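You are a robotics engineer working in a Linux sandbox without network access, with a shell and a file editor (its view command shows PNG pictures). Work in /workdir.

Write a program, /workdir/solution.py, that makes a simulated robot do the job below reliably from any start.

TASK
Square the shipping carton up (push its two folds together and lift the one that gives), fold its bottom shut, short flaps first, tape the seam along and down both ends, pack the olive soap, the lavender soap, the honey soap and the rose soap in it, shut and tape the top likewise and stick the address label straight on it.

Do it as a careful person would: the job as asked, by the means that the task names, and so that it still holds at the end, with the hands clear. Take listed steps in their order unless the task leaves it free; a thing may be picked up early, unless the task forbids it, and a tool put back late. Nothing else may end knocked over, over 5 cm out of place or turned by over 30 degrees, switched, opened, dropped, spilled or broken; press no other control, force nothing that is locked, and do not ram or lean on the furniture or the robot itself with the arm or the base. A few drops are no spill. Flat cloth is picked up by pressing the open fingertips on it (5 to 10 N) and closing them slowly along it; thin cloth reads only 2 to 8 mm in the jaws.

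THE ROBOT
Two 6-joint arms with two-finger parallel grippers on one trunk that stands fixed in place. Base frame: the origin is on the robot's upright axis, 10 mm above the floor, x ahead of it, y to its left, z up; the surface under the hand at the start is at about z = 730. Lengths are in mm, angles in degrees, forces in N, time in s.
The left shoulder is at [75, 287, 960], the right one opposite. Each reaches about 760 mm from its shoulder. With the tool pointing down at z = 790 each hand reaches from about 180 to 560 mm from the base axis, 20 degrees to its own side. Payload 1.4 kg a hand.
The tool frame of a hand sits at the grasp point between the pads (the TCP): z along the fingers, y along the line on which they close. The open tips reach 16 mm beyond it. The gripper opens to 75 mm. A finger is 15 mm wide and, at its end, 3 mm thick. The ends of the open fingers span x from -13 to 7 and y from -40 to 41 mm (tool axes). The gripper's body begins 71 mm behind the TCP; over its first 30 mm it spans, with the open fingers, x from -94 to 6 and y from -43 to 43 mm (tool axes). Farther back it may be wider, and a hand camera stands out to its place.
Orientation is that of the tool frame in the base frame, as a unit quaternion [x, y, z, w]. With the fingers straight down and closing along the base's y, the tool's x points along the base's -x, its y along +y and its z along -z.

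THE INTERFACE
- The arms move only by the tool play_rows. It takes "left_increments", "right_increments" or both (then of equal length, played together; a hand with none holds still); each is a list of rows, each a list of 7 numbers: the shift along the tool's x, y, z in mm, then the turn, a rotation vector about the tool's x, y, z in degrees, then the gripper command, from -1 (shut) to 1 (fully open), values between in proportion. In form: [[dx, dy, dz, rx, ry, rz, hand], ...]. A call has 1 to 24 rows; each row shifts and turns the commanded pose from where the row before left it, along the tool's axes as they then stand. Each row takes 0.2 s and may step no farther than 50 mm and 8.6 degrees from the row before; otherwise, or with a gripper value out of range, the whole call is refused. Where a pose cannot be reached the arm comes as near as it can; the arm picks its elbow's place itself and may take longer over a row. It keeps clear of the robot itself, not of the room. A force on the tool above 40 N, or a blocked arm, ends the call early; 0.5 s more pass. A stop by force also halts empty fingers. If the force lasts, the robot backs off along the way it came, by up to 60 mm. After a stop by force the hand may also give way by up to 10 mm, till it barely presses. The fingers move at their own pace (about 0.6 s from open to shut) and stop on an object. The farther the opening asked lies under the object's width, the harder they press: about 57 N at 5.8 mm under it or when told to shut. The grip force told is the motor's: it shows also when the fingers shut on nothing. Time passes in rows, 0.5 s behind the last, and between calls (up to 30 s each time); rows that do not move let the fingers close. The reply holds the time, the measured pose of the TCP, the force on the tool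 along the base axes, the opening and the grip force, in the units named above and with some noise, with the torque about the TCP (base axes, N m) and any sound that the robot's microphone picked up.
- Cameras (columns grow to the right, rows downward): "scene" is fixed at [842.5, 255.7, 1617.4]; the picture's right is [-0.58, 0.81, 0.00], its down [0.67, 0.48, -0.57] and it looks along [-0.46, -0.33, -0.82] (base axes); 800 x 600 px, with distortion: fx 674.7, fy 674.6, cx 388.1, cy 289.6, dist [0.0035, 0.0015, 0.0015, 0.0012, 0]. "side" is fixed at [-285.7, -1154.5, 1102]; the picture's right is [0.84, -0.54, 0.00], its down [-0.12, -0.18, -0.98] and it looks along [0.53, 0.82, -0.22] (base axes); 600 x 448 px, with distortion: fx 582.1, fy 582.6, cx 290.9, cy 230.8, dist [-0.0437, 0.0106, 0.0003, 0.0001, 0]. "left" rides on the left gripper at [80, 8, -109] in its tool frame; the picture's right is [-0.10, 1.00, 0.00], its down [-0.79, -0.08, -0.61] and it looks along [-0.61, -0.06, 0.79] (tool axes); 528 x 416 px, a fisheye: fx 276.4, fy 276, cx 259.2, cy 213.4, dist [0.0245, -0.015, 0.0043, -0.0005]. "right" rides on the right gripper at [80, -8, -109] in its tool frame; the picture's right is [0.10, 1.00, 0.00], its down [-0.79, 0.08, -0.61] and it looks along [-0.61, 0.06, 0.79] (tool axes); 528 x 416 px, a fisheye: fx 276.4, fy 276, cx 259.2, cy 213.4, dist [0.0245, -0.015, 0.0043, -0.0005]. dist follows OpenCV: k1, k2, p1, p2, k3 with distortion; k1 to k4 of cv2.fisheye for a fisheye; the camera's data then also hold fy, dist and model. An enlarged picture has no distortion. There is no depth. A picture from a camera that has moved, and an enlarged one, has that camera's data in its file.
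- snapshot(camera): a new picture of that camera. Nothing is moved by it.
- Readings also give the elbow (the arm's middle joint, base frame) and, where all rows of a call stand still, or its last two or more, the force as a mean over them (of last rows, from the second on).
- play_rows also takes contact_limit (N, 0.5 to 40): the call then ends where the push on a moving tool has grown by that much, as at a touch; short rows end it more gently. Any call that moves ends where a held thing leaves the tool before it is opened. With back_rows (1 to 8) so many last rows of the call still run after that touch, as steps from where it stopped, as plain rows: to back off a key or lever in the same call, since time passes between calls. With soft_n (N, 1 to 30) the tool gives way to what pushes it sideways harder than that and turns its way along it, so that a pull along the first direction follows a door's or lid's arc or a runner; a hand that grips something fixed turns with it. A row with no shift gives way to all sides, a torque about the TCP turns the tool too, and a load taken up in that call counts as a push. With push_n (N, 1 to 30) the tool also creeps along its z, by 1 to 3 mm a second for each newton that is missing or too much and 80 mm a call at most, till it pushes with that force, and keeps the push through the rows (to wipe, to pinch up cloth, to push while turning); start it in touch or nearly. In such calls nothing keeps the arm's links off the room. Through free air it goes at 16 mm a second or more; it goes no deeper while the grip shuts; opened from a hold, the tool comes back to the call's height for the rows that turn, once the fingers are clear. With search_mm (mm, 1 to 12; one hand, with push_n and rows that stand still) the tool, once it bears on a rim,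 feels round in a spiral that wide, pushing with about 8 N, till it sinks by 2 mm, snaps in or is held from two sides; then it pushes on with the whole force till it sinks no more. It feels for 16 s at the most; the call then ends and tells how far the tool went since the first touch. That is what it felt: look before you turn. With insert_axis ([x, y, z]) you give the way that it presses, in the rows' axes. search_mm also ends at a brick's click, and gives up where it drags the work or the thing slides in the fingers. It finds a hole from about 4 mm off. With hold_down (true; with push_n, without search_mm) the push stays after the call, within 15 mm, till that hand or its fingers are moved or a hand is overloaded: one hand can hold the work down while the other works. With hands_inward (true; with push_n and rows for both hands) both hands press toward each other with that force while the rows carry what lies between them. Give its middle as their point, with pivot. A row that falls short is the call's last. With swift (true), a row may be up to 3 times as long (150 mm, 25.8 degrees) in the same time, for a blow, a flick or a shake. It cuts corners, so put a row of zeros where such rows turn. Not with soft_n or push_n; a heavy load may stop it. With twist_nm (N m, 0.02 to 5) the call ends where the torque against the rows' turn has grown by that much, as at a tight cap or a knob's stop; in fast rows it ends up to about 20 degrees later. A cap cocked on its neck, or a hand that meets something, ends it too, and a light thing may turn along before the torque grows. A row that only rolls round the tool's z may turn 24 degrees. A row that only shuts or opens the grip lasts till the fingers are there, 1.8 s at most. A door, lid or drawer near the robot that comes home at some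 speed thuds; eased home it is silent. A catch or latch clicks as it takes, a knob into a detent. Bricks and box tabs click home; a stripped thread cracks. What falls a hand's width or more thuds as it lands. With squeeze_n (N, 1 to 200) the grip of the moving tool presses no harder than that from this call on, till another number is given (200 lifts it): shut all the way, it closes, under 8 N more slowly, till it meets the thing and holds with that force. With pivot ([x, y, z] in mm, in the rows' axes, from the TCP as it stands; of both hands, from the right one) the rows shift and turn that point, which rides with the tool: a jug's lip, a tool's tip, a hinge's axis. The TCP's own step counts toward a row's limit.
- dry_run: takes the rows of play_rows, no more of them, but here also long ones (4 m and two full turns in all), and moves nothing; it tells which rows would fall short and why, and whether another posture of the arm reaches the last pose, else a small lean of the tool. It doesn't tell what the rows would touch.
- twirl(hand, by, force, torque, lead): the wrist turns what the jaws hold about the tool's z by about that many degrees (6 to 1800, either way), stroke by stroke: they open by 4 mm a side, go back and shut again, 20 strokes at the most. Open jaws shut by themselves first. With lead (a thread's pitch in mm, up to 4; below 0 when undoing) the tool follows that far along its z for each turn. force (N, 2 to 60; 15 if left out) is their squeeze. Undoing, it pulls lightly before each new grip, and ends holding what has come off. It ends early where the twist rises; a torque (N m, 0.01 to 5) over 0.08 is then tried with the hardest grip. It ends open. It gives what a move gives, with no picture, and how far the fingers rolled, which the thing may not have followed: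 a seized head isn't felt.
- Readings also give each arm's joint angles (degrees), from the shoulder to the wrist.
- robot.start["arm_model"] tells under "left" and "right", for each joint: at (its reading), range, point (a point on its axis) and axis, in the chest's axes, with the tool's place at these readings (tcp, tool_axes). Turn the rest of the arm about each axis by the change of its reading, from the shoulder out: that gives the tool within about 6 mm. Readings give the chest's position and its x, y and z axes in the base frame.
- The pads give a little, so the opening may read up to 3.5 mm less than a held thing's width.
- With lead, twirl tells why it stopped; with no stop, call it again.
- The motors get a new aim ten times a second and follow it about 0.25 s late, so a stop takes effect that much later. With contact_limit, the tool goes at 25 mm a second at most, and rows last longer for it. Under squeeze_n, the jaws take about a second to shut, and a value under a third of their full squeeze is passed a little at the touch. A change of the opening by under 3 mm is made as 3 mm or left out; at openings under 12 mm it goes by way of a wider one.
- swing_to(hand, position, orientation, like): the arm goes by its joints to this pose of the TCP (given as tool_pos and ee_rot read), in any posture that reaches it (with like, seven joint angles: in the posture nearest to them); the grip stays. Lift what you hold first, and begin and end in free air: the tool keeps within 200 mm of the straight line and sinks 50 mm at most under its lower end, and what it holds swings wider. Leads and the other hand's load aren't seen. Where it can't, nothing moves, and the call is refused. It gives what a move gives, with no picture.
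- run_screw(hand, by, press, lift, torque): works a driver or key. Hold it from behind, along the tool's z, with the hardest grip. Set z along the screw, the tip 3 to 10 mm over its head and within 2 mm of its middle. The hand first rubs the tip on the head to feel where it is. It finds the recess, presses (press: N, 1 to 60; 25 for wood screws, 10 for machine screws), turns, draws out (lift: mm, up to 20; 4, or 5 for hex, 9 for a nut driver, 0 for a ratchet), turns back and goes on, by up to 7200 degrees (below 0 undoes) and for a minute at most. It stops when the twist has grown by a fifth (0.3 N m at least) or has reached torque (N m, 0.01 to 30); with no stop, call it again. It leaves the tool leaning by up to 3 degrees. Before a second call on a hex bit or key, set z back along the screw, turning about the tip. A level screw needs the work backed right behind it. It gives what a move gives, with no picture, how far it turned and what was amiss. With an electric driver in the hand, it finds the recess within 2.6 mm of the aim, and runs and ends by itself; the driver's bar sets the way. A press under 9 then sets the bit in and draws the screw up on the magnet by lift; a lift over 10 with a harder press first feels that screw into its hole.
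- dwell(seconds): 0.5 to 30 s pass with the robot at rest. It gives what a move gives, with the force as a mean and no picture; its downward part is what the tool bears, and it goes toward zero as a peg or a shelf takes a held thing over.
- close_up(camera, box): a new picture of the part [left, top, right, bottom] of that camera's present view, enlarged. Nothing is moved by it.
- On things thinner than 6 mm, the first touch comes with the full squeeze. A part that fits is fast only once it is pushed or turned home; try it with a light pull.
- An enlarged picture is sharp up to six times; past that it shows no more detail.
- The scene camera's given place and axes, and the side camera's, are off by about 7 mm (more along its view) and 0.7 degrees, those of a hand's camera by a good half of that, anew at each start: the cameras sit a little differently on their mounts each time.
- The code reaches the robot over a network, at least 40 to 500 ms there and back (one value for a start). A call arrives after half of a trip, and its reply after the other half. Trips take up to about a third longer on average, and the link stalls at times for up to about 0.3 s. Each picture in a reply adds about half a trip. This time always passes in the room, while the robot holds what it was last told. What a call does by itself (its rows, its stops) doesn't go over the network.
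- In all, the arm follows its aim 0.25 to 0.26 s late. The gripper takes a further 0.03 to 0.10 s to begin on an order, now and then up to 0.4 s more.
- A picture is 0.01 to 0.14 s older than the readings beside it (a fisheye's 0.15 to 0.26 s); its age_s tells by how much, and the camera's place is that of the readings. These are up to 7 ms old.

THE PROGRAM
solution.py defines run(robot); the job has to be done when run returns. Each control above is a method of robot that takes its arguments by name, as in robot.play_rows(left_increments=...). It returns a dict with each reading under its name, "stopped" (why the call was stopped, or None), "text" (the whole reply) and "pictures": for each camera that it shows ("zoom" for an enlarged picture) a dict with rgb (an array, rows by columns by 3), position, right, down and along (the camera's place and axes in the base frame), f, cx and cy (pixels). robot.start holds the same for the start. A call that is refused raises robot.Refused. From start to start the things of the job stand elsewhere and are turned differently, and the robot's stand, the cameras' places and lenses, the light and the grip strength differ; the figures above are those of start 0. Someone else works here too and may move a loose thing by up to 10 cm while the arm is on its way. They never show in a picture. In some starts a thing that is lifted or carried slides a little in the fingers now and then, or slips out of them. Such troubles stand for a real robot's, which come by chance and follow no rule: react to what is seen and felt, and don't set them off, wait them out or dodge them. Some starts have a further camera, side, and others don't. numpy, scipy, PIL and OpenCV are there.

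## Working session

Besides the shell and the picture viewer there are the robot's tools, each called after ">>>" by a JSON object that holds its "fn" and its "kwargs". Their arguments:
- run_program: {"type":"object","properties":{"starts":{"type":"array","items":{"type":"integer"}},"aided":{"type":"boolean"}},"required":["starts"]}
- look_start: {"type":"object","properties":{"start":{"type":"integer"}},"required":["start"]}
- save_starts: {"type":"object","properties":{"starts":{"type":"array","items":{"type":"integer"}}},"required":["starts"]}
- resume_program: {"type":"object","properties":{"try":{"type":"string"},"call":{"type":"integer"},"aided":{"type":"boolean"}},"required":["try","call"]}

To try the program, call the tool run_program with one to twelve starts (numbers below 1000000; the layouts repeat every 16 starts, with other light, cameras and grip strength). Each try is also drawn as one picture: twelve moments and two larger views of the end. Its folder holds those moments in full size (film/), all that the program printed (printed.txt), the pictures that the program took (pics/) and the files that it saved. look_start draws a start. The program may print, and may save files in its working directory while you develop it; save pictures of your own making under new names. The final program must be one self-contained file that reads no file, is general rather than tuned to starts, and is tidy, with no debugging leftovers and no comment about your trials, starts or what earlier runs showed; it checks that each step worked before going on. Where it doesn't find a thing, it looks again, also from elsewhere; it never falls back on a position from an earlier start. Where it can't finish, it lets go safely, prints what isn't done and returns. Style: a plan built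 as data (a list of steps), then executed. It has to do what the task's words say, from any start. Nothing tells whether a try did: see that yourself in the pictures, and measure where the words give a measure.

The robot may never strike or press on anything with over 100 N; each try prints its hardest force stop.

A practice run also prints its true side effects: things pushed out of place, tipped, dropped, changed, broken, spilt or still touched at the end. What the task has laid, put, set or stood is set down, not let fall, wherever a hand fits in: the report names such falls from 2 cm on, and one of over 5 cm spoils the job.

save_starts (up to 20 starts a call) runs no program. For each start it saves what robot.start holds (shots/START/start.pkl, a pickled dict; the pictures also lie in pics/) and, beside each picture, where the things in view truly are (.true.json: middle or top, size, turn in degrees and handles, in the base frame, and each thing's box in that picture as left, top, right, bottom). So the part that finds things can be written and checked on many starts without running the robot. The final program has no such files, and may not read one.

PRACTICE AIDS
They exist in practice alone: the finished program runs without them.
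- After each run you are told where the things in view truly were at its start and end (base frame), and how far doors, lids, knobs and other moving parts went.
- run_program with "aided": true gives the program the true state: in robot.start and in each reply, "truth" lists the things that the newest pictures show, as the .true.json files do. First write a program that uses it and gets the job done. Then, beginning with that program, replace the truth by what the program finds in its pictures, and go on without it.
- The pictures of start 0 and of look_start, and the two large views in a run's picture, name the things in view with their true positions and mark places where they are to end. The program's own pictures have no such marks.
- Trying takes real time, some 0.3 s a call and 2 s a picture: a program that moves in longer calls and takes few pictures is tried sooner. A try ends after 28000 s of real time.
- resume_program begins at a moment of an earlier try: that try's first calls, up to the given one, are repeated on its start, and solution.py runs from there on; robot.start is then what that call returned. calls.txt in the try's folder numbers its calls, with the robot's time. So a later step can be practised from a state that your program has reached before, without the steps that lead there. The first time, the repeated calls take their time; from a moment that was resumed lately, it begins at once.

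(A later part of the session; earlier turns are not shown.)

```bash
cd /workdir && cat src/e_job.py src/dd_things.py src/de_carton.py
```

```text
# ---------------------------------------------------------------- what is known of the work

SIGHTS = np.array([turn(Z, way) @ turn(X, -90 - steep) @ turn(Z, roll) @ shift(0, 0, -1) @ turn(X, -14)
                   for way in range(0, 360, 15) for steep in (30, 42, 54, 66, 78) for roll in range(-90, 91, 30)])
RESTS = np.array([(out, back, 110, 65, 0, 0) for out in (0, -20, 15, -40) for back in (-20, -35)])  # the right arm's


class Job:
    def __init__(self, robot):
        self.rig = Rig(robot)
        self.scene = Scene(self.rig)
        self.lying, self.shear = None, 2
        self.box, self.rim, self.flaps = None, None, [0, 0, 0, 0]
        self.sites, self.gun_home, self.packed, self.label, self.attempt = {}, None, [], None, 0

    def look(self, side):
        view, hand = self.rig.look(side), self.rig[side]
        note_robot(view, hand.mount @ hand.mount_error)
        view.tints = tints(view, self.scene.casts[side])
        return view

    def sight(self, side, points, steep, far, earlier, toward):
        """The best pose from which a hand's camera sees some points, and how much it is disliked."""
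        rig, hand, room = self.rig, self.rig[side], self.rig.room(side)
        cameras = np.concatenate([SIGHTS] * 3)
        reach = np.repeat(vec(1, 0.85, 1.2) * far, len(SIGHTS))
        dislike = np.abs(np.degrees(np.arcsin(cameras[:, 2, 3])) - steep) / 4 + np.abs(reach - far) / 40
        dislike -= 25 * cameras[:, :3, 3] @ toward
        cameras[:, :3, 3] = points.mean(0) + cameras[:, :3, 3] * reach[:, None]
        poses = cameras @ inv(hand.mount)
        q, margin = inverse(side, poses)
        q, poses, eyes, dislike = (a[margin > 4] for a in (q, poses, cameras[:, :3, 3], dislike))
        if not len(q):
            return np.inf, side, None
        screens = [solid for own in rig.things.values() if distance(points, own).min() > 12 for solid in own]
        unseen = hidden(eyes, points, room.other) | (entry(eyes[:, None], points - eyes[:, None], screens) < 1)
        clearance = room.clearance(side, q, 75, hand.load)
        dislike += np.abs(q - hand.joints).max(1) / 30 + 20 * unseen.mean(1) + np.maximum(0, 45 - clearance) / 3
        dislike += 1000 * (clearance < 12) + sum(15 * step(np.linalg.norm(eyes - view.place[:3, 3], axis=1), 250, 50)
                                                 for view in earlier)
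        return dislike.min(), side, poses[dislike.argmin()]

    def watch(self, sides, points, steep=60, far=380, earlier=(), toward=(0, 0, 0)):
        """A picture of some points by one of the given hands, from elsewhere than some earlier ones."""
        rig = self.rig
        sights = [self.sight(side, np.array(points), steep, far, earlier, vec(*toward)) for side in sides]
        dislike, side, T = min(sights, key=lambda sight: sight[0])
        check(dislike < 500, "no camera gets a good view")
        rig.travel(side, T)
        if rig[side].opening < 70 and not rig[side].holds:
            rig.grip({side: 75})
        rig.rest()
        return self.look(side)

    def free(self, side, coming=()):
        """Take a hand up and out of the other's way, also of some poses that the other is going to take."""
        rig, hand, other = self.rig, self.rig[side], self.rig[OTHER[side]]
        poses = forward(side, RESTS * (1 if side == "right" else vec(-1, 1, 1, 1, 1, 1)))
        centres, radii = sweep(other.side, [other.pose, *coming], other.load)
        marks = sum(Room(rig.table, rig.solids(), (centres, radii + margin)).ease(side, poses[:, None], 75, hand.load)
                    for margin in (0, 50))
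        rest = poses[(marks - np.arange(len(poses))).argmax()]
        if sum(apart(rest, hand.goal)) > 5:
            rig.travel(side, rest)

    def approach(self, paths, opening):
        """Bring hands to the beginnings of their paths; any other hand gets out of the way."""
        rig = self.rig
        for side in SIDES:
            other = OTHER[side]
            if side not in paths or other in paths and rig.room(other, *rig.things).ease(other, [paths[other][:1]])[0] < 15:
                self.free(side, paths[other])
        rig.grip(opening if isinstance(opening, dict) else dict.fromkeys(paths, opening))
        for side, path in paths.items():
            rig.travel(side, path[0])

    def either_hand(self, paths, what, opening, dislike, without=()):
        """The hand and the number of the path that are easiest, of some paths at the carton.

        A rehearsal, which leaves some things out, asks for a margin that the work itself may use up."""
        room = Room(self.rig.table, self.rig.solids("carton", *without))
        marks = np.array([room.ease(side, paths, opening) for side in SIDES])
        check(marks.max() > (1 if without else -6), f"no hand has a clear way to {what}")
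        side, k = np.unravel_index(np.where(marks < 1, marks - 999, marks - dislike).argmax(), marks.shape)
        return SIDES[side], k

    def see(self, name, sides=SIDES):
        """Find a rigid thing again: where it last was, then from elsewhere, then all over the table."""
        scene, views = self.scene, []
        points = np.vstack([corners(solid) for solid in moved(KINDS[name].solids, scene[name])])
        for far in (330, 400):
            views.append(self.watch(sides, points, 68, far, views))
            if scene.find(name, views, scene[name]):
                return
        views += [self.watch(SIDES, [(450, y, self.rig.table)], 66, 420) for y in (250, 0, -250, -500)]
        check(scene.find(name, views), f"the {name} is not to be seen")

    def hover(self, side, name, grasp, opening):
        """Go over a thing, ready to take it, and see from there that it still lies where it did."""
        rig, scene, before = self.rig, self.scene, self.scene[name]
        rig[side].opening = opening
        rig.travel(side, shift(0, 0, 60) @ before @ grasp)
        rig.rest()
        check(scene.find(name, [self.look(side)], before), f"the {name} is no longer under the hand")
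        if name in SOAP_HUES and apart(before, scene[name])[1] > 90:
            scene.note(name, scene[name] @ turn(Z, 180))
        gap, angle = apart(before, scene[name])
        check(gap < 15 and angle < 10, f"the {name} has been moved")

    def note_tube(self, lying, shear):
        self.lying, self.shear = lying, shear
        self.rig.things["carton"] = tube_solids(lying, shear)

    def note_box(self, box=None, flaps=None, shear=None):
        self.box = self.box if box is None else box
        self.flaps = self.flaps if flaps is None else list(flaps)
        self.shear = shear or self.shear
        self.rig.things["carton"] = carton_solids(self.box, self.rim, self.flaps, self.shear)

    def see_carton(self, sides=SIDES, worked=(), doubt=lambda: False):
        """Find the carton again, lying or standing, and the angles of the flaps that were worked on."""
        views = []
        for allowed in (0.12, 0.2, 0.3):
            before = self.lying if self.box is None else self.box
            if self.box is None:
                points = np.vstack([corners(solid) for solid in tube_solids(self.lying, self.shear)])
                views.append(self.watch(sides, points, 55, 420, views, -0.4 * self.lying[:3, 1]))
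            else:
                self.note_box()
                points = apply(self.box, [(x, y, self.rim) for x in (-110, 0, 110) for y in (-75, 75)])
                views.append(self.watch(sides, points, earlier=views))
            layers = self.scene.layers("carton", views, card_look, points.mean(0))
            if self.box is None:
                *state, shown, amiss = fit_tube(views, layers, self.lying, self.shear)
                log_carton(self, views, state, shown, amiss, worked)
                self.note_tube(*state)
            else:
                *state, shown, amiss = fit_box(views, layers, self.box, self.rim, self.flaps, self.shear, worked)
                log_carton(self, views, state, shown, amiss, worked)
                self.note_box(*state)
            surprise = vec(*apart(before, state[0])) @ (1, 2) > 60 or len(views) == 1 and doubt()
            if shown > 0.4 and amiss < allowed * shown and not surprise:
                return views
        raise Trouble("the carton is not to be made out")


# ---------------------------------------------------------------- the things on the table
# Each has a frame on the table's top.

HERE = np.eye(4)


def drum(middle, radius, low, high):
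    return [block(pose((*middle, 0), rotv(Z * a)), (-radius, -0.26 * radius, low), (radius, 0.26 * radius, high))
            for a in range(0, 180, 30)]


# The flat carton: the origin lies under the middle of its lower long wall, x points to the fold that gives.
FLAT = [block(HERE, (-111, -121, 0), (261, 121, 10))]
# The tape gun: the origin lies under its handle, x points to the roller.
GUN_RED = [block(HERE, (-74, -11.5, 13), (51, 11.5, 45))] + drum((115, 25), 36, 49, 55)
GUN_ROLL = drum((115, 25), 54, 5, 53)
GUN = [GUN_RED[0], block(HERE, (55, -31, 0), (170, 80, 55)), block(HERE, (170, -46, 0), (233, 14, 55))]
# The label: x runs along it toward the feeder's back; its first 24 mm hang free.
LABEL = [block(HERE, (-45, -30, 74.5), (45, 30, 75.5))]
FEEDER = LABEL + [block(HERE, (-14, -59, 0), (92, 59, 75)), block(HERE, (-22, -50, 70), (-14, 50, 75))]
LEAFLET = [block(turn(Z, way) @ shift(-96, 0, 0) @ turn(Y, 20), (0, -210, 0), (5, 210, 282)) for way in (0, 180)]
SOAP = [block(HERE, (-44, -26.5, 0), (44, 26.5, 33))]
SOAP_ON_SIDE = [block(HERE, (-44, -16.5, 0), (44, 16.5, 53))]
SOAP_HUES = {"olive": 103, "lavender": -64, "honey": 83, "rose": -8}
WALLS = [block(HERE, (-900, 0, -700), (1500, 400, 1500)), block(HERE, (840, -1500, -700), (1500, 0, 1500))]


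class Kind:
    """How a rigid thing looks: pairs of a colour and the solids that have it, where to cut them, how they may be turned."""

    def __init__(self, solids, looks, heights, yaws, least=0.35):
        self.solids, self.looks, self.heights, self.yaws = solids, looks, heights, yaws
        self.least = least  # the share of it that has to show


KINDS = {
    "leaflet": Kind(LEAFLET, [(paper_look, LEAFLET[:1])], (10, 70, 130, 190, 250), range(-60, 61, 4), 0.15),
    "carton": Kind(FLAT, [(card_look, FLAT)], (6,), range(-150, 30, 5)),
    "gun": Kind(GUN, [(red_look, GUN_RED), (roll_look, GUN_ROLL)], (35, 51), range(0, 360, 10)),
    "label": Kind(FEEDER, [(paper_look, LABEL)], (75,), range(-90, 90, 10)),
    **{name: Kind(SOAP, [(soap_look, SOAP)], (8, 28), range(-90, 90, 10)) for name in SOAP_HUES},
}


def soap_hue(views, soap):
    ends = apply(soap, grid((-38, -30, 30, 38), (-16, 0, 16), 26))
    colour = np.zeros(2)
    for view in views:
        sure = view.sample(ends, view.clear) * (view.place[2, 3] - soap[2, 3])**2 / apart(view.place, soap)[0]**3
        colour += [(view.sample(ends, tint) * sure).sum() for tint in view.tints[:2]]
    return heading(colour)


class Scene:
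    """Where the things lie, as last seen."""

    def __init__(self, rig):
        self.rig, self.places, self.corner, self.casts = rig, {}, None, {}

    def __getitem__(self, name):
        return self.places[name]

    def note(self, name, place, solids=None):
        self.places[name] = place
        self.rig.things[name] = moved(solids or KINDS[name].solids, place)

    def forget(self, name):
        self.rig.things.pop(name, None)

    def inland(self, points):
        """How far points lie inside the table's edges."""
        p = apply(inv(self.corner), points)
        return np.minimum.reduce([p[..., 0], 840 - p[..., 0], -p[..., 1], 1390 + p[..., 1]])

    def on_table(self, eye, rays):
        return self.inland(eye + rays * (self.rig.table - eye[2]) / np.minimum(rays[..., 2:], -1e-3)) > 8

    def layers(self, name, views, look, middle=None):
        others = [solid for other, own in self.rig.things.items() if other not in (name, "walls") for solid in own]
        return [evidence(view, look, others, middle, self.on_table) for view in views]

    def find_table(self, views):
        self.casts = {side: colour_cast([view for view in views if view.side == side], self.rig.table) for side in SIDES}
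        for view in views:
            view.tints = tints(view, self.casts[view.side])
        self.corner = table_corner(views, self.rig.table, [])
        self.note("walls", self.corner, WALLS)

    def place_of(self, name, views, near):
        kind, where = KINDS[name], {}
        middle = None if near is None else near[:3, 3] + kind.heights[0] * Z
        shapes = [(self.layers(name, views, look, middle), solids) for look, solids in kind.looks]
        if near is not None:
            where["area"] = np.add.outer(near[:2, 3], (-130, 130))
            place, shown, amiss = settle(views, shapes, near)
        if near is None or shown < 0.6 or amiss > 0.04:
            place, shown, amiss = settle(views, shapes, search(views, shapes, kind.heights, self.rig.table, yaws=kind.yaws, **where))
        if name in SOAP_HUES and amiss > 0.06:
            on_side = settle(views, [(shapes[0][0], SOAP_ON_SIDE)], place)
            place, shown, amiss = on_side if on_side[2] < amiss / 2 else (place, shown, amiss)
        log_fit(self, name, views, near, place, shown, amiss)
        return place if shown > kind.least and amiss < 0.2 * shown else None

    def which_soap(self, hue, sought):
        """Of two soaps that are much alike, it is rather the one that is sought or has not been seen yet."""
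        return min(SOAP_HUES, key=lambda name: abs(wrap(SOAP_HUES[name] - hue)) - 25 * (name == sought) - 25 * (name not in self.places))

    def find(self, name, views, near=None):
        """Note where a thing is, anywhere or near a pose; tells whether it was found."""
        for _ in SOAP_HUES:
            place = self.place_of(name, views, near)
            if place is None:
                break
            found = self.which_soap(soap_hue(views, place), name) if name in SOAP_HUES else name
            self.note(found, place)
            if found == name:
                return True
        return False


# ---------------------------------------------------------------- the opened carton
# Lying, it keeps the flat carton's frame. Standing, its frame lies on the table under its middle, x along the seam. Flaps 0 to 3 stand at +x, +y, -x and -y.

RIM_BOTTOM_UP, RIM_UPRIGHT = 167.0, 95.0  # heights of the long flaps' upper creases
RIM_SIDE = 158.0  # its height when it lies on a side with the bottom shut
CREASES = [turn(Z, 180 + 90 * k) @ (shift(-75, 0, 0) if k % 2 else shift(-110, 0, -4)) for k in range(4)]
FLAP_HALVES = (72, 107) * 2


def tube_solids(lying, shear):
    """The carton lying on a long wall, with its short walls at an angle to the table."""
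    top = lying @ shift(150 * cs(shear), 0, 4 + 150 * sn(shear))
    return [block(place, (-111, -121, 0), (111, 121, 4)) for place in (lying, top)] + [
        block(lying @ shift(110 * s, 0, 4) @ turn(Y, -shear), (0, -117, 0), (150, 117, -4 * s)) for s in (-1, 1)]


def fit_tube(views, layers, lying, shear):
    def shape(values):
        return [[corners(solid) for solid in tube_solids(slid(lying, values), max(2, values[3]))]]

    values, shown, amiss = fit(views, [layers], shape, (0, 0, 0, shear), (16, 16, 8, 12), 110)
    return slid(lying, values), max(2, values[3]), shown, amiss


def flap_frame(box, k, rim, shear=90):
    """The middle of a flap's crease, x inward and z up."""
    askew = shift(75 - 75 * sn(shear), 75 * cs(shear), 0) if k % 2 else turn(Z, shear - 90)
    return box @ shift(0, 0, rim) @ CREASES[k] @ askew


def flap_solids(box, rim, angles, shear=90):
    return [block(flap_frame(box, k, rim, shear) @ turn(Y, angle), (-4, -half, 0), (0, half, 75))
            for k, (angle, half) in enumerate(zip(angles, FLAP_HALVES))]


def wall_solids(box, rim, shear=90):
    return [block(flap_frame(box, k, rim, shear), (-4, -half - 7, 4 - rim), (0, half + 7, 0)) for k, half in enumerate(FLAP_HALVES)]


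def carton_solids(box, rim, angles, shear=90):
    """The room that the carton takes up: its body, then its flaps."""
    if rim == RIM_SIDE:
        return [block(box, (-114, -85, 0), (114, 85, rim))]
    return [block(box, (-114, -79, 0), (114, 79, rim))] + flap_solids(box, rim, angles, shear)


def card_solids(box, rim, angles, shear):
    """The card that it is made of; standing on its top flaps, it lets the table show through."""
    if rim != RIM_BOTTOM_UP:
        return carton_solids(box, rim, angles)
    return wall_solids(box, rim, shear) + flap_solids(box, rim, angles, shear)


def flap_angles(views, layers, box, rim, angles, shear, worked):
    """For the flaps that were worked on, the angles that go best with the outline and the edges in the pictures."""
    windows = [Window(view, layer, apply(box, (0, 0, rim)), 230) for view, layer in zip(views, layers)]
    expected, angles = angles, list(angles)
    for k in worked * 2:
        half, crease = FLAP_HALVES[k], flap_frame(box, k, rim, shear)
        solids = wall_solids(box, rim, shear) + flap_solids(box, rim, angles, shear)
        rest = [corners(solid) for solid in card_solids(box, rim, angles, shear)]
        del solids[k - 4], rest[k - 4]
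        masks = [without_edges(view, solids) for view in views]

        def score(angle):
            flap = crease @ turn(Y, angle)
            outline = apply(flap, [(-2, -half, 0), (-2, -half, 75), (-2, half, 75), (-2, half, 0)])
            edges = np.stack([outline[:-1], outline[1:]], 1)
            total = -40 * math.sqrt(abs(angle - expected[k]) + 8)
            for view, w, mask in zip(views, windows, masks):
                facing = step(abs(flap[:3, 0] @ unit(w.eye - flap[:3, 3])), 0.1, 0.4)
                total += w.weight * (w.cover([*rest, outline]) - 0.2).sum()
                total += 8 * facing * edge_support(view, mask, edges, solids)
            return total

        angles[k] = max(range(-50, 94, 2), key=score)
    return angles


def fit_box(views, layers, box, rim, angles, shear, worked):
    """The standing carton's pose, flaps and shear near the given ones, and the shares of its outline for and against them."""
    def state(values):
        bent = np.minimum(angles + free @ values[4:], np.maximum(angles, 0))  # An inward lean hardly shows in the outline.
        return slid(box, values), rim, bent, shear + loose * values[3]

    def shape(values):
        return [[corners(solid) for solid in card_solids(*state(values))]]

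    loose = rim == RIM_BOTTOM_UP and angles[3] < 35
    for steps in (16, 4):
        angles = np.where(np.abs(angles) < 12, 0, angles)
        free = np.eye(4)[:, np.abs(angles) < 35]
        count = free.shape[1]
        values, shown, amiss = fit(views, [layers], shape, np.zeros(4 + count), steps * vec(1, 1, *[0.5] * (2 + count)), 100,
                                   vec(0, 0, 0, 5, *[60] * count))
        box, _, angles, shear = state(values)
        angles = flap_angles(views, layers, box, rim, angles, shear, worked)
    return box, angles, shear, shown, amiss
```

```bash
cd /workdir && cat src/d_see.py; cat dev/t13.py dev/stand.py dev/fake_more.py dev/k.py
```

```text
# ---------------------------------------------------------------- seeing

CUBE = np.array(list(product((-1, 1), repeat=3)), float)


def step(value, low, high):
    return np.clip((value - low) / (high - low), 0, 1)


def corners(solid):
    return apply(inv(solid[0]), CUBE * solid[1])


def moved(solids, place):
    return [(inside @ inv(place), half) for inside, half in solids]


def entry(eye, rays, solids):
    """After how many of their lengths rays first meet one of the solids."""
    first = np.full(rays.shape[:-1], np.inf)
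    for inside, half in solids:
        start, along = apply(inside, eye), 1 / (rays @ inside[:3, :3].T + 1e-12)
        near, far = (-start * along - half * np.abs(along)).max(-1), (-start * along + half * np.abs(along)).min(-1)
        first = np.where((near < far) & (far > 0), np.minimum(first, near), first)
    return first


def tints(view, cast):
    """Redness, yellowness and brightness of each pixel, all against the bare table's."""
    light = np.log(cv2.GaussianBlur(view.rgb.astype(np.float32), (0, 0), 0.6) + 10)
    unclipped = step(light.max(-1), 5.58, 5.5)
    red, yellow = (light[..., k] - light[..., k + 1] - cast[k] * unclipped for k in (0, 1))
    table = light[..., 1][(view.clear > 0.9) & (red + yellow < -0.03) & (red < 0.03)]
    return red, yellow, light[..., 1] - (np.percentile(table, 60) if table.size > 500 else 4.8)


def colour_cast(views, table):
    """By how much a camera shows the table redder and yellower than it is."""
    points = grid(np.arange(400, 650, 8), np.arange(-450, 300, 8), table)
    seen = np.vstack([np.stack([view.sample(points, tint) for tint in tints(view, (0, 0))], -1)
                      [view.sample(points, view.clear) > 0.9] for view in views])
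    warmth = seen[:, 0] + seen[:, 1]
    return np.median(seen[warmth < np.percentile(warmth, 15) + 0.08, :2], axis=0) - (-0.04, -0.11)


def card_look(red, yellow, bright):
    shade = np.clip(bright, -0.6, 0)
    return 2 * step(red + yellow + 0.3 * shade, 0.05, 0.28) * step(yellow + 0.1 * shade, 0.02, 0.12) * step(red, -0.05, 0) - 1


def soap_look(red, yellow, bright):
    shade = np.minimum(bright, 0)
    return 2 * np.maximum.reduce([step(red + 0.3 * shade, 0.03, 0.12), step(yellow + 0.3 * shade, 0.02, 0.2),
                                  step(red - yellow, 0.17, 0.27), step(bright, 0.3, 0.6)]) - 1


def paper_look(red, yellow, bright):
    return (2 * step(bright, 0.1, 0.5) - 1) * step(np.maximum(red, yellow), 0.14, 0.07)


def red_look(red, yellow, bright):
    own = step(red - np.abs(yellow), 0.1, 0.35)
    return own - (1 - own) * step(yellow, 0.25, 0.1)


def roll_look(red, yellow, bright):
    return 2 * np.maximum(step(red + yellow, 0.1, 0.45), step(bright, 0.4, 0.7)) - 1


def table_look(red, yellow, bright):
    return 2 * step(red + yellow, 0.08, -0.06) - 1


def note_robot(view, mount):
    """Mark the pixels that the robot itself does not fill."""
    size = view.rgb.shape[1::-1]
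    eye, tool = view.place[:3, 3], view.place @ inv(mount)
    view.sparse_rays = view.rays(grid(np.arange(1.5, size[0], 4), np.arange(1.5, size[1], 4), 0)[..., :2].swapaxes(0, 1))
    joints, _, load = view.arms[OTHER[view.side]]
    centres, radii = bulk(OTHER[view.side], joints, load)
    clear = ~hidden(eye, eye + 2000 * view.sparse_rays.reshape(-1, 3), (centres, radii + 12))
    clear = clear.reshape(view.sparse_rays.shape[:2]) & np.isinf(entry(eye, view.sparse_rays, [BEAM]))
    clear &= np.isinf(entry(eye, view.sparse_rays, [block(tool, (-100, -92, -220), (14, 92, -61))]))
    clear &= view.sparse_rays @ view.place[:3, 2] > cs(60)
    view.clear = cv2.resize(clear.astype(np.float32), size)
    half = view.arms[view.side][1] / 2
    for s in (-1, 1):
        finger = [(x, s * (half + y), z) for x, thickness, z in (*FINGER, (8, 38, -64)) for y in (0, thickness)]
        outline = cv2.convexHull(view.project(apply(tool, finger)).astype(np.int32))
        cv2.polylines(cv2.fillConvexPoly(view.clear, outline, 0), [outline], True, 0, int(view.focal[0] / 40))


def evidence(view, look, others=(), middle=None, inland=None):
    """For each pixel: 1 where a thing shows, -1 where it surely is not, 0 where something else may hide it."""
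    layer = (look(*view.tints) * view.clear).astype(np.float32)
    eye, rays = view.place[:3, 3], view.sparse_rays
    met = entry(eye, rays, [(inside, half + 3) for inside, half in others])
    seen = np.isinf(met) if middle is None else met > np.linalg.norm(middle - eye)
    plain = np.isinf(met) if inland is None else np.isinf(met) & inland(eye, rays)
    seen, plain = (cv2.resize(mask.astype(np.float32), layer.shape[::-1]) for mask in (seen, plain))
    return seen * np.minimum(layer, layer * (0.3 + 0.7 * plain))


def from_above(views, layers, points):
    """The evidence of several views at a grid of points, the nearer and steeper ones counting more."""
    total, weights = 0, 0.03
    for view, layer in zip(views, layers):
        away = points - view.place[:3, 3]
        weight = 300 * np.abs(away[..., 2]) / (away**2).sum(-1)
        total, weights = total + weight * view.sample(points, layer), weights + weight * view.sample(points, view.clear)
    return (total / weights).astype(np.float32)


def search(views, shapes, heights, table, area=((100, 1000), (-800, 650)), yaws=range(0, 360, 10), cell=5.0):
    """The pose on the table at which cuts through a thing take in most evidence; shapes pairs layers with solids."""
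    reach = int(max(np.linalg.norm(corners(solid)[:, :2], axis=1).max() for _, own in shapes for solid in own) / cell) + 1
    xs, ys = (np.arange(low - reach * cell, high + reach * cell, cell) for low, high in area)
    offsets = cell * np.arange(-reach, reach + 1)
    scores = np.zeros((len(yaws), len(xs), len(ys)))
    for (layers, solids), height in product(shapes, heights):
        seen = from_above(views, layers, grid(xs, ys, table + height))
        for k, yaw in enumerate(yaws):
            cut = step(distance(grid(offsets, offsets, height) @ rotv(Z * yaw), solids), cell / 2, -cell / 2)
            scores[k] += cv2.filter2D(seen, -1, cut, borderType=cv2.BORDER_CONSTANT)
    scores = scores[:, reach:-reach, reach:-reach]
    k, i, j = np.unravel_index(scores.argmax(), scores.shape)
    return pose((xs[i + reach], ys[j + reach], table), rotv(Z * yaws[k]))


class Window:
    """A view's evidence round one point, without the lens's distortion."""

    def __init__(self, view, layer, middle, radius):
        self.eye = view.place[:3, 3]
        far = np.linalg.norm(middle - self.eye)
        self.axes = axes(middle - self.eye, view.place[:3, 1])
        wide = min(radius / far, 1.2)
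        self.half = int(np.clip(1.5 * view.focal[0] * wide, 30, 170))
        self.focal = self.half / wide
        offsets = np.arange(-self.half, self.half + 1)
        self.layer = view.sample(self.eye + grid(offsets, offsets, self.focal).swapaxes(0, 1) @ self.axes.T, layer)
        self.weight = 300 * far / self.focal**2  # a cell's area, counted more from close by
        self.far = far

    def cover(self, parts):
        """The evidence inside the outline of some convex parts, each given by its corners."""
        mask = np.zeros(self.layer.shape, np.uint8)
        for part in parts:
            p = (part - self.eye) @ self.axes
            uv = 16 * (self.half + self.focal * p[:, :2] / np.maximum(p[:, 2:], 10))
            cv2.fillConvexPoly(mask, cv2.convexHull(uv.astype(np.int32)), 1, shift=4)
        return self.layer[mask.view(bool)]

    def telling(self, parts):
        return np.abs(np.append(self.cover(parts), 0)).mean()**3 / self.far


def climb(score, start, steps, rounds=6):
    """The best values near a start, found in ever finer steps."""
    best, most = vec(*start), score(vec(*start))
    single = np.eye(len(best))
    tries = [s * d for d in single for s in (1, -1)]
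    tries += [s * single[i] + t * single[j] for i in range(min(len(best), 4)) for j in range(i) for s in (1, -1) for t in (1, -1)]
    for size in 0.5 ** np.arange(rounds):
        for _ in range(15):
            before = most
            for way in tries:
                values = best + size * way * steps
                if (got := score(values)) > most:
                    best, most = values, got
            if most == before:
                break
    return best


def fit(views, layers, shape, start, steps, margin=50, stiffness=0.0):
    """Bring a thing's outline onto the evidence. shape gives, for some values, the convex parts that go with each
    set of layers. Tells the values and the shares of the outline that speak for and against them."""
    points = np.vstack([part for parts in shape(vec(*start)) for part in parts])
    middle = (points.min(0) + points.max(0)) / 2
    radius = np.linalg.norm(points - middle, axis=1).max() + margin
    windows = [[Window(view, layer, middle, radius) for view, layer in zip(views, own)] for own in layers]

    def covers(values):
        return [[w.weight * w.cover(parts) for w in own] for own, parts in zip(windows, shape(values))]

    telling = np.argsort([-w.telling(shape(vec(*start))[0]) for w in windows[0]])[:7]
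    windows = [[own[k] for k in telling] for own in windows]
    values = climb(lambda v: sum(cover.sum() for own in covers(v) for cover in own) - np.abs(stiffness * (v - start)).sum(),
                   start, steps)
    inside = np.concatenate([[0]] + [w.cover(parts) for own, parts in zip(windows, shape(values)) for w in own])
    return values, np.mean(np.maximum(inside, 0)), np.mean(inside < -0.5)


def without_edges(view, solids):
    """The clear pixels of a view, but for those along the edges that some solids show."""
    eye, mask = view.place[:3, 3], view.clear.copy()
    points = np.vstack([np.linspace(own[a], own[a | bit], 60) for own in map(corners, solids)
                        for a in range(8) for bit in (1, 2, 4) if not a & bit])
    for u, v in view.project(points[entry(eye, points - eye, solids) > 0.98]):
        cv2.circle(mask, (round(u), round(v)), 4, 0, -1)
    return mask


def edge_support(view, mask, edges, solids):
    """The length of some edges along which the picture shows a step or a line, less some for where it shows none."""
    eye = view.place[:3, 3]
    points = np.linspace(edges[:, 0], edges[:, 1], 14, axis=1)[:, 1:-1]
    along = edges[:, 1:] - edges[:, :1]
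    across = np.cross(points - eye, along)
    length = np.linalg.norm(across, axis=-1) / np.linalg.norm(points - eye, axis=-1)
    across /= np.linalg.norm(across, axis=-1, keepdims=True)
    a, b, c = (view.sample(points + d * across, view.tints[2]) for d in (-4, 0, 4))
    strength = step(np.abs(a - c) + 0.5 * np.abs(b - (a + c) / 2), 0.02, 0.3)
    shown = view.sample(points, mask) * (entry(eye, points - eye, solids) > 0.98)
    return ((strength - 0.3) * shown * length).mean(1).sum()


def slid(place, values):
    return place @ pose((*values[:2], 0), rotv(Z * values[2]))


def settle(views, shapes, place):
    """The pose near a given one at which a rigid thing fits best, and the shares for and against it."""
    parts = [np.array([corners(solid) for solid in solids]) for _, solids in shapes]
    values, shown, amiss = fit(views, [layers for layers, _ in shapes],
                               lambda v: [apply(slid(place, v), own) for own in parts], (0, 0, 0), (6, 6, 4))
    return slid(place, values), shown, amiss


def table_corner(views, table, things):
    """The table's near left corner: x runs inland from its front edge, y outward over its left edge."""
    layers = [evidence(view, table_look, things) for view in views]
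    cell, best = 5.0, (-np.inf, None)
    xs, ys = np.arange(-100, 900, cell), np.arange(-700, 1000, cell)
    seen = from_above(views, layers, grid(xs, ys, table))
    for yaw in np.arange(-40, 40, 0.5):
        points = grid(xs, ys, table) @ rotv(Z * yaw).T
        at = ((points[..., :2] - (xs[0], ys[0])) / cell).astype(np.float32)
        turned = cv2.remap(seen, at[..., 1], at[..., 0], cv2.INTER_LINEAR)
        band = np.r_[-np.ones(8), 0, np.ones(8)]
        front = cv2.filter2D(turned, -1, band[:, None]).cumsum(1)
        left = cv2.filter2D(turned, -1, -band[None])[::-1].cumsum(0)[::-1]
        if (front + left).max() > best[0]:
            best = ((front + left).max(), pose(points.reshape(-1, 3)[(front + left).argmax()], rotv(Z * yaw)))
    return best[1]
from u import *
ims=[]; R=[]
for run in ('062_start11','065_start50','065_start62','065_start63'):
    seen=set()
    for p in sorted(glob.glob(f'/workdir/runs/{run}/rec*carton.pkl')):
        d=rec(p); st=d['state']; n=len(st['packed'])
        if n in seen or not n: continue
        seen.add(n); v=prep(d)[0]; v.tints=tints(v,st['scene']['casts'][v.side]); box=d['got'][0]; R.append((run,n,v,box,st['packed']))
        pts=apply(box@BERTHS[n-1],grid((-36,-30,30,36),(-16,0,16),33)); t=np.stack([v.sample(pts,a) for a in v.tints],-1).reshape(-1,3)
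        c=np.stack([v.sample(apply(box,grid(range(-90,91,20),(-66,66),60)),a) for a in v.tints],-1).reshape(-1,3)
        h=lambda t:np.degrees(np.arctan2(t[:,1],t[:,0]))
        print(run[-2:],st['packed'][-1][:3],I(100*np.median(t,0)),'hue',I(np.percentile(h(t),(20,80))),'card',I(100*np.median(c,0)),I(np.percentile(h(c),(10,90))),end=' | ')
        if n in(2,3,4):
            im=big(v,1); draw(im,v,moved(SOAP,box@BERTHS[n-1])); u=np.clip(v.project(apply(box,(0,0,80))),(160,110),(368,306)).astype(int); ims.append(im[u[1]-110:u[1]+110,u[0]-160:u[0]+160])
    print()
mont(ims,6,260)

OFFLINE=bool(os.environ.get('OFFLINE')); PICS=True
def state_of(job): return dict({k:v for k,v in vars(job).items() if k not in('rig','scene')},scene={k:v for k,v in vars(job.scene).items() if k!='rig'})
def record(job,kind,views,**more):
    if OFFLINE: return
    spy=job.rig.robot; V=[]
    for v in views: d={k:a for k,a in vars(v).items() if k not in('tints','clear','sparse_rays')}; d['rgb']=cv2.imencode('.png',v.rgb)[1]; V.append(d)
    pickle.dump(dict(kind=kind,views=V,T={n:t for n,t in spy.T.items() if t['n']>spy.moved},allT=spy.T,state=state_of(job),zero=ZERO_ERRORS,table=job.rig.table,things=job.rig.things,hands={h:vars(job.rig[h]) for h in SIDES},**more),open(f'rec_{spy.n:04d}_{kind}.pkl','wb'))
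JOB=[None]
def rel(A,B): T=inv(A)@B; return I([*T[:2,3],wrap(heading(T[:3,0]),180)])
def log_fit(scene,name,views,near,place,shown,amiss):
    if near is not None: record(JOB[0],name,views,near=near,place=place); log(f'  [{scene.rig.robot.n}] {name} {views[-1].side[0]} d {rel(near,place)} q {shown*100:.0f}/{amiss*100:.0f}')
    elif shown<.38 or amiss>.1: log('  weak',name,round(shown,2),round(amiss,2))
def log_carton(job,views,state,shown,amiss,worked):
    record(job,'carton',views,got=state,worked=worked); old=job.lying if job.box is None else job.box; spy=job.rig.robot; T={n:t for n,t in spy.T.items() if t['n']>spy.moved}; tr=''
    if job.box is None: tr=[T[n]['now'] for n in('left wall','right wall') if n in T][:1]
    else:
        tr=['?']*4
        for n,t in T.items():
            if ('bottom' if job.rim>130 else 'top')+' flap' in n: tr[int(round(heading(apply(inv(state[0]),t['pivot']))/90))%4]=f"{t['now']:.0f}"
        tr=','.join(tr)+f' sh {state[2]:.0f}/'+''.join([f"{T[n]['now']:.0f}" for n in('left wall','right wall') if n in T][:1])
    log(f'  [{spy.n}] carton {views[-1].side[0]} {I(state[0][:2,3])},{heading(state[0][:3,0]):.0f} d {rel(old,state[0])} a {I(np.ravel(state[1]))} true {tr} q {shown*100:.0f}/{amiss*100:.0f}')
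def log_held(job,view,values,shown,amiss):
    record(job,'held',[view]); log(f'  [{job.rig.robot.n}] held',I(10*values),f'q {shown*100:.0f}/{amiss*100:.0f}')
def log_roller(job,top,stops):
    h=job.rig['right']; p=apply(h.pose@h.held,ROLLER)
    if len(stops)>1: log('   roller',I(apply(inv(top),p)-(stops[-1][0],0,stops[-1][1])),'at',I(stops[-1]))
    if len(stops)==2: DEV(job,'roll',(),p,380)
def DEV(job,tag,hs=(),p=None,size=480,cam='scene'):
    rig=job.rig
    if OFFLINE: return
    if hs: show(rig,tag,hs)
    if PICS and job.lying is not None: rig.robot.zoom(cam,(apply(job.lying,(60,0,60)) if job.box is None else apply(job.box,(0,0,job.rim))) if p is None else p,size,tag.split()[0])
def keep_job(job,name): keep(job.rig,name,state=state_of(job))
def load_job(robot,path):
    rig,spy,d=load(robot,path); z=dict(ZERO_ERRORS); job=Job(spy); ZERO_ERRORS.update(z); job.rig=job.scene.rig=rig; st=dict(d['state']); vars(job.scene).update(st.pop('scene')); vars(job).update(st); return job
def dev_run(robot,first=0,last=99,path=None,tries=1,resume=()):
    if robot.start['time_s']>1:
        def miss(p): d=pickle.load(open(f'/workdir/runs/{p[0]}/s{p[1]}.pkl','rb')); return sum(np.linalg.norm(d['hands'][h]['read'][:3,3]-robot.start[h+'_tool_pos']) for h in SIDES)
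        path,first=min(resume,key=miss)
    global TRIES; TRIES=tries
    job=JOB[0]=load_job(robot,f'{path}/s{first}') if path else Job(Spy(robot))
    for k,(what,do,*args) in list(enumerate(PLAN))[first:last]:
        if k>first: keep_job(job,f's{k}')
        log(f'#{k} [{job.rig.robot.n}] {job.rig.reply["time_s"]:.0f}s',what)
        if not carry_out(job,what,do,*args): log('GAVE UP'); return
    if k+1==len(PLAN): let_go(job); DEV(job,'done',(),None,400)
    keep_job(job,f's{k+1}'); log(f'#{k+1} [{job.rig.robot.n}] end')
def DEV_MISHAP(job,e):
    log(f'TROUBLE [{job.rig.robot.n}]',str(e)[:110] if isinstance(e,Trouble) else traceback.format_exc()[-900:],'@'+'>'.join(f'{x.name}' for x in traceback.extract_tb(e.__traceback__)[1:-1])); DEV(job,'fail')
def _seat(job,side,seat):
    job.watch([S.OTHER[side]],S.apply(job.rig[side].pose@seat,S.corners(S.SHEET)+(20,0,-30)),54,280); return S.HERE
S.label_slip=_seat
S.see_label=lambda job:job.watch(S.SIDES,S.apply(job.label,S.corners(S.SHEET)),70,280)
_pin=S.pin_label
def pin(*a):
    try: return _pin(*a)
    except S.Trouble as e: S.log('site NOPIN',e); raise
S.pin_label=pin
"""kjob(run,step): offline job from a kept state"""
import sys; sys.path.insert(0,'/workdir/dev')
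from f import *
import f as _f
def kjob(run,step):
    g={}; exec(_f._src.split("d=pickle.load")[0],g); S.log=print
    d=pickle.load(open(f'/workdir/runs/{run}/s{step}.pkl','rb')); return S.load_job(g['Fake'](d),f'{run}/s{step}')
def nearest(side,T,opening=0,n=4):
    q=inverse(side,T)[0]; own=np.vstack([FINGERS,PALM]); p,r=placed(side,q,own); d=distance(p,[BEAM])-r
    print('q',I(q),*[f"{k-len(own)}:{I(p[k])}/{r[k]:.0f}={d[k]:.0f}" for k in np.argsort(d)[:n]])
import glob
def rjob(run,n):
    """offline job from a record"""
    g={}; exec(_f._src.split("d=pickle.load")[0],g); S.log=print
    d=pickle.load(open(glob.glob(f'/workdir/runs/{run}/rec_{n:04d}*')[0],'rb')); job=S.Job(S.Spy(g['Fake'](d))); rig=job.rig
    for h in SIDES: vars(rig[h]).update(d['hands'][h])
    S.ZERO_ERRORS.update(d['zero']); rig.table=d['table']; rig.things=d['things']; st=dict(d['state']); vars(job.scene).update(st.pop('scene')); vars(job).update(st); return job
```

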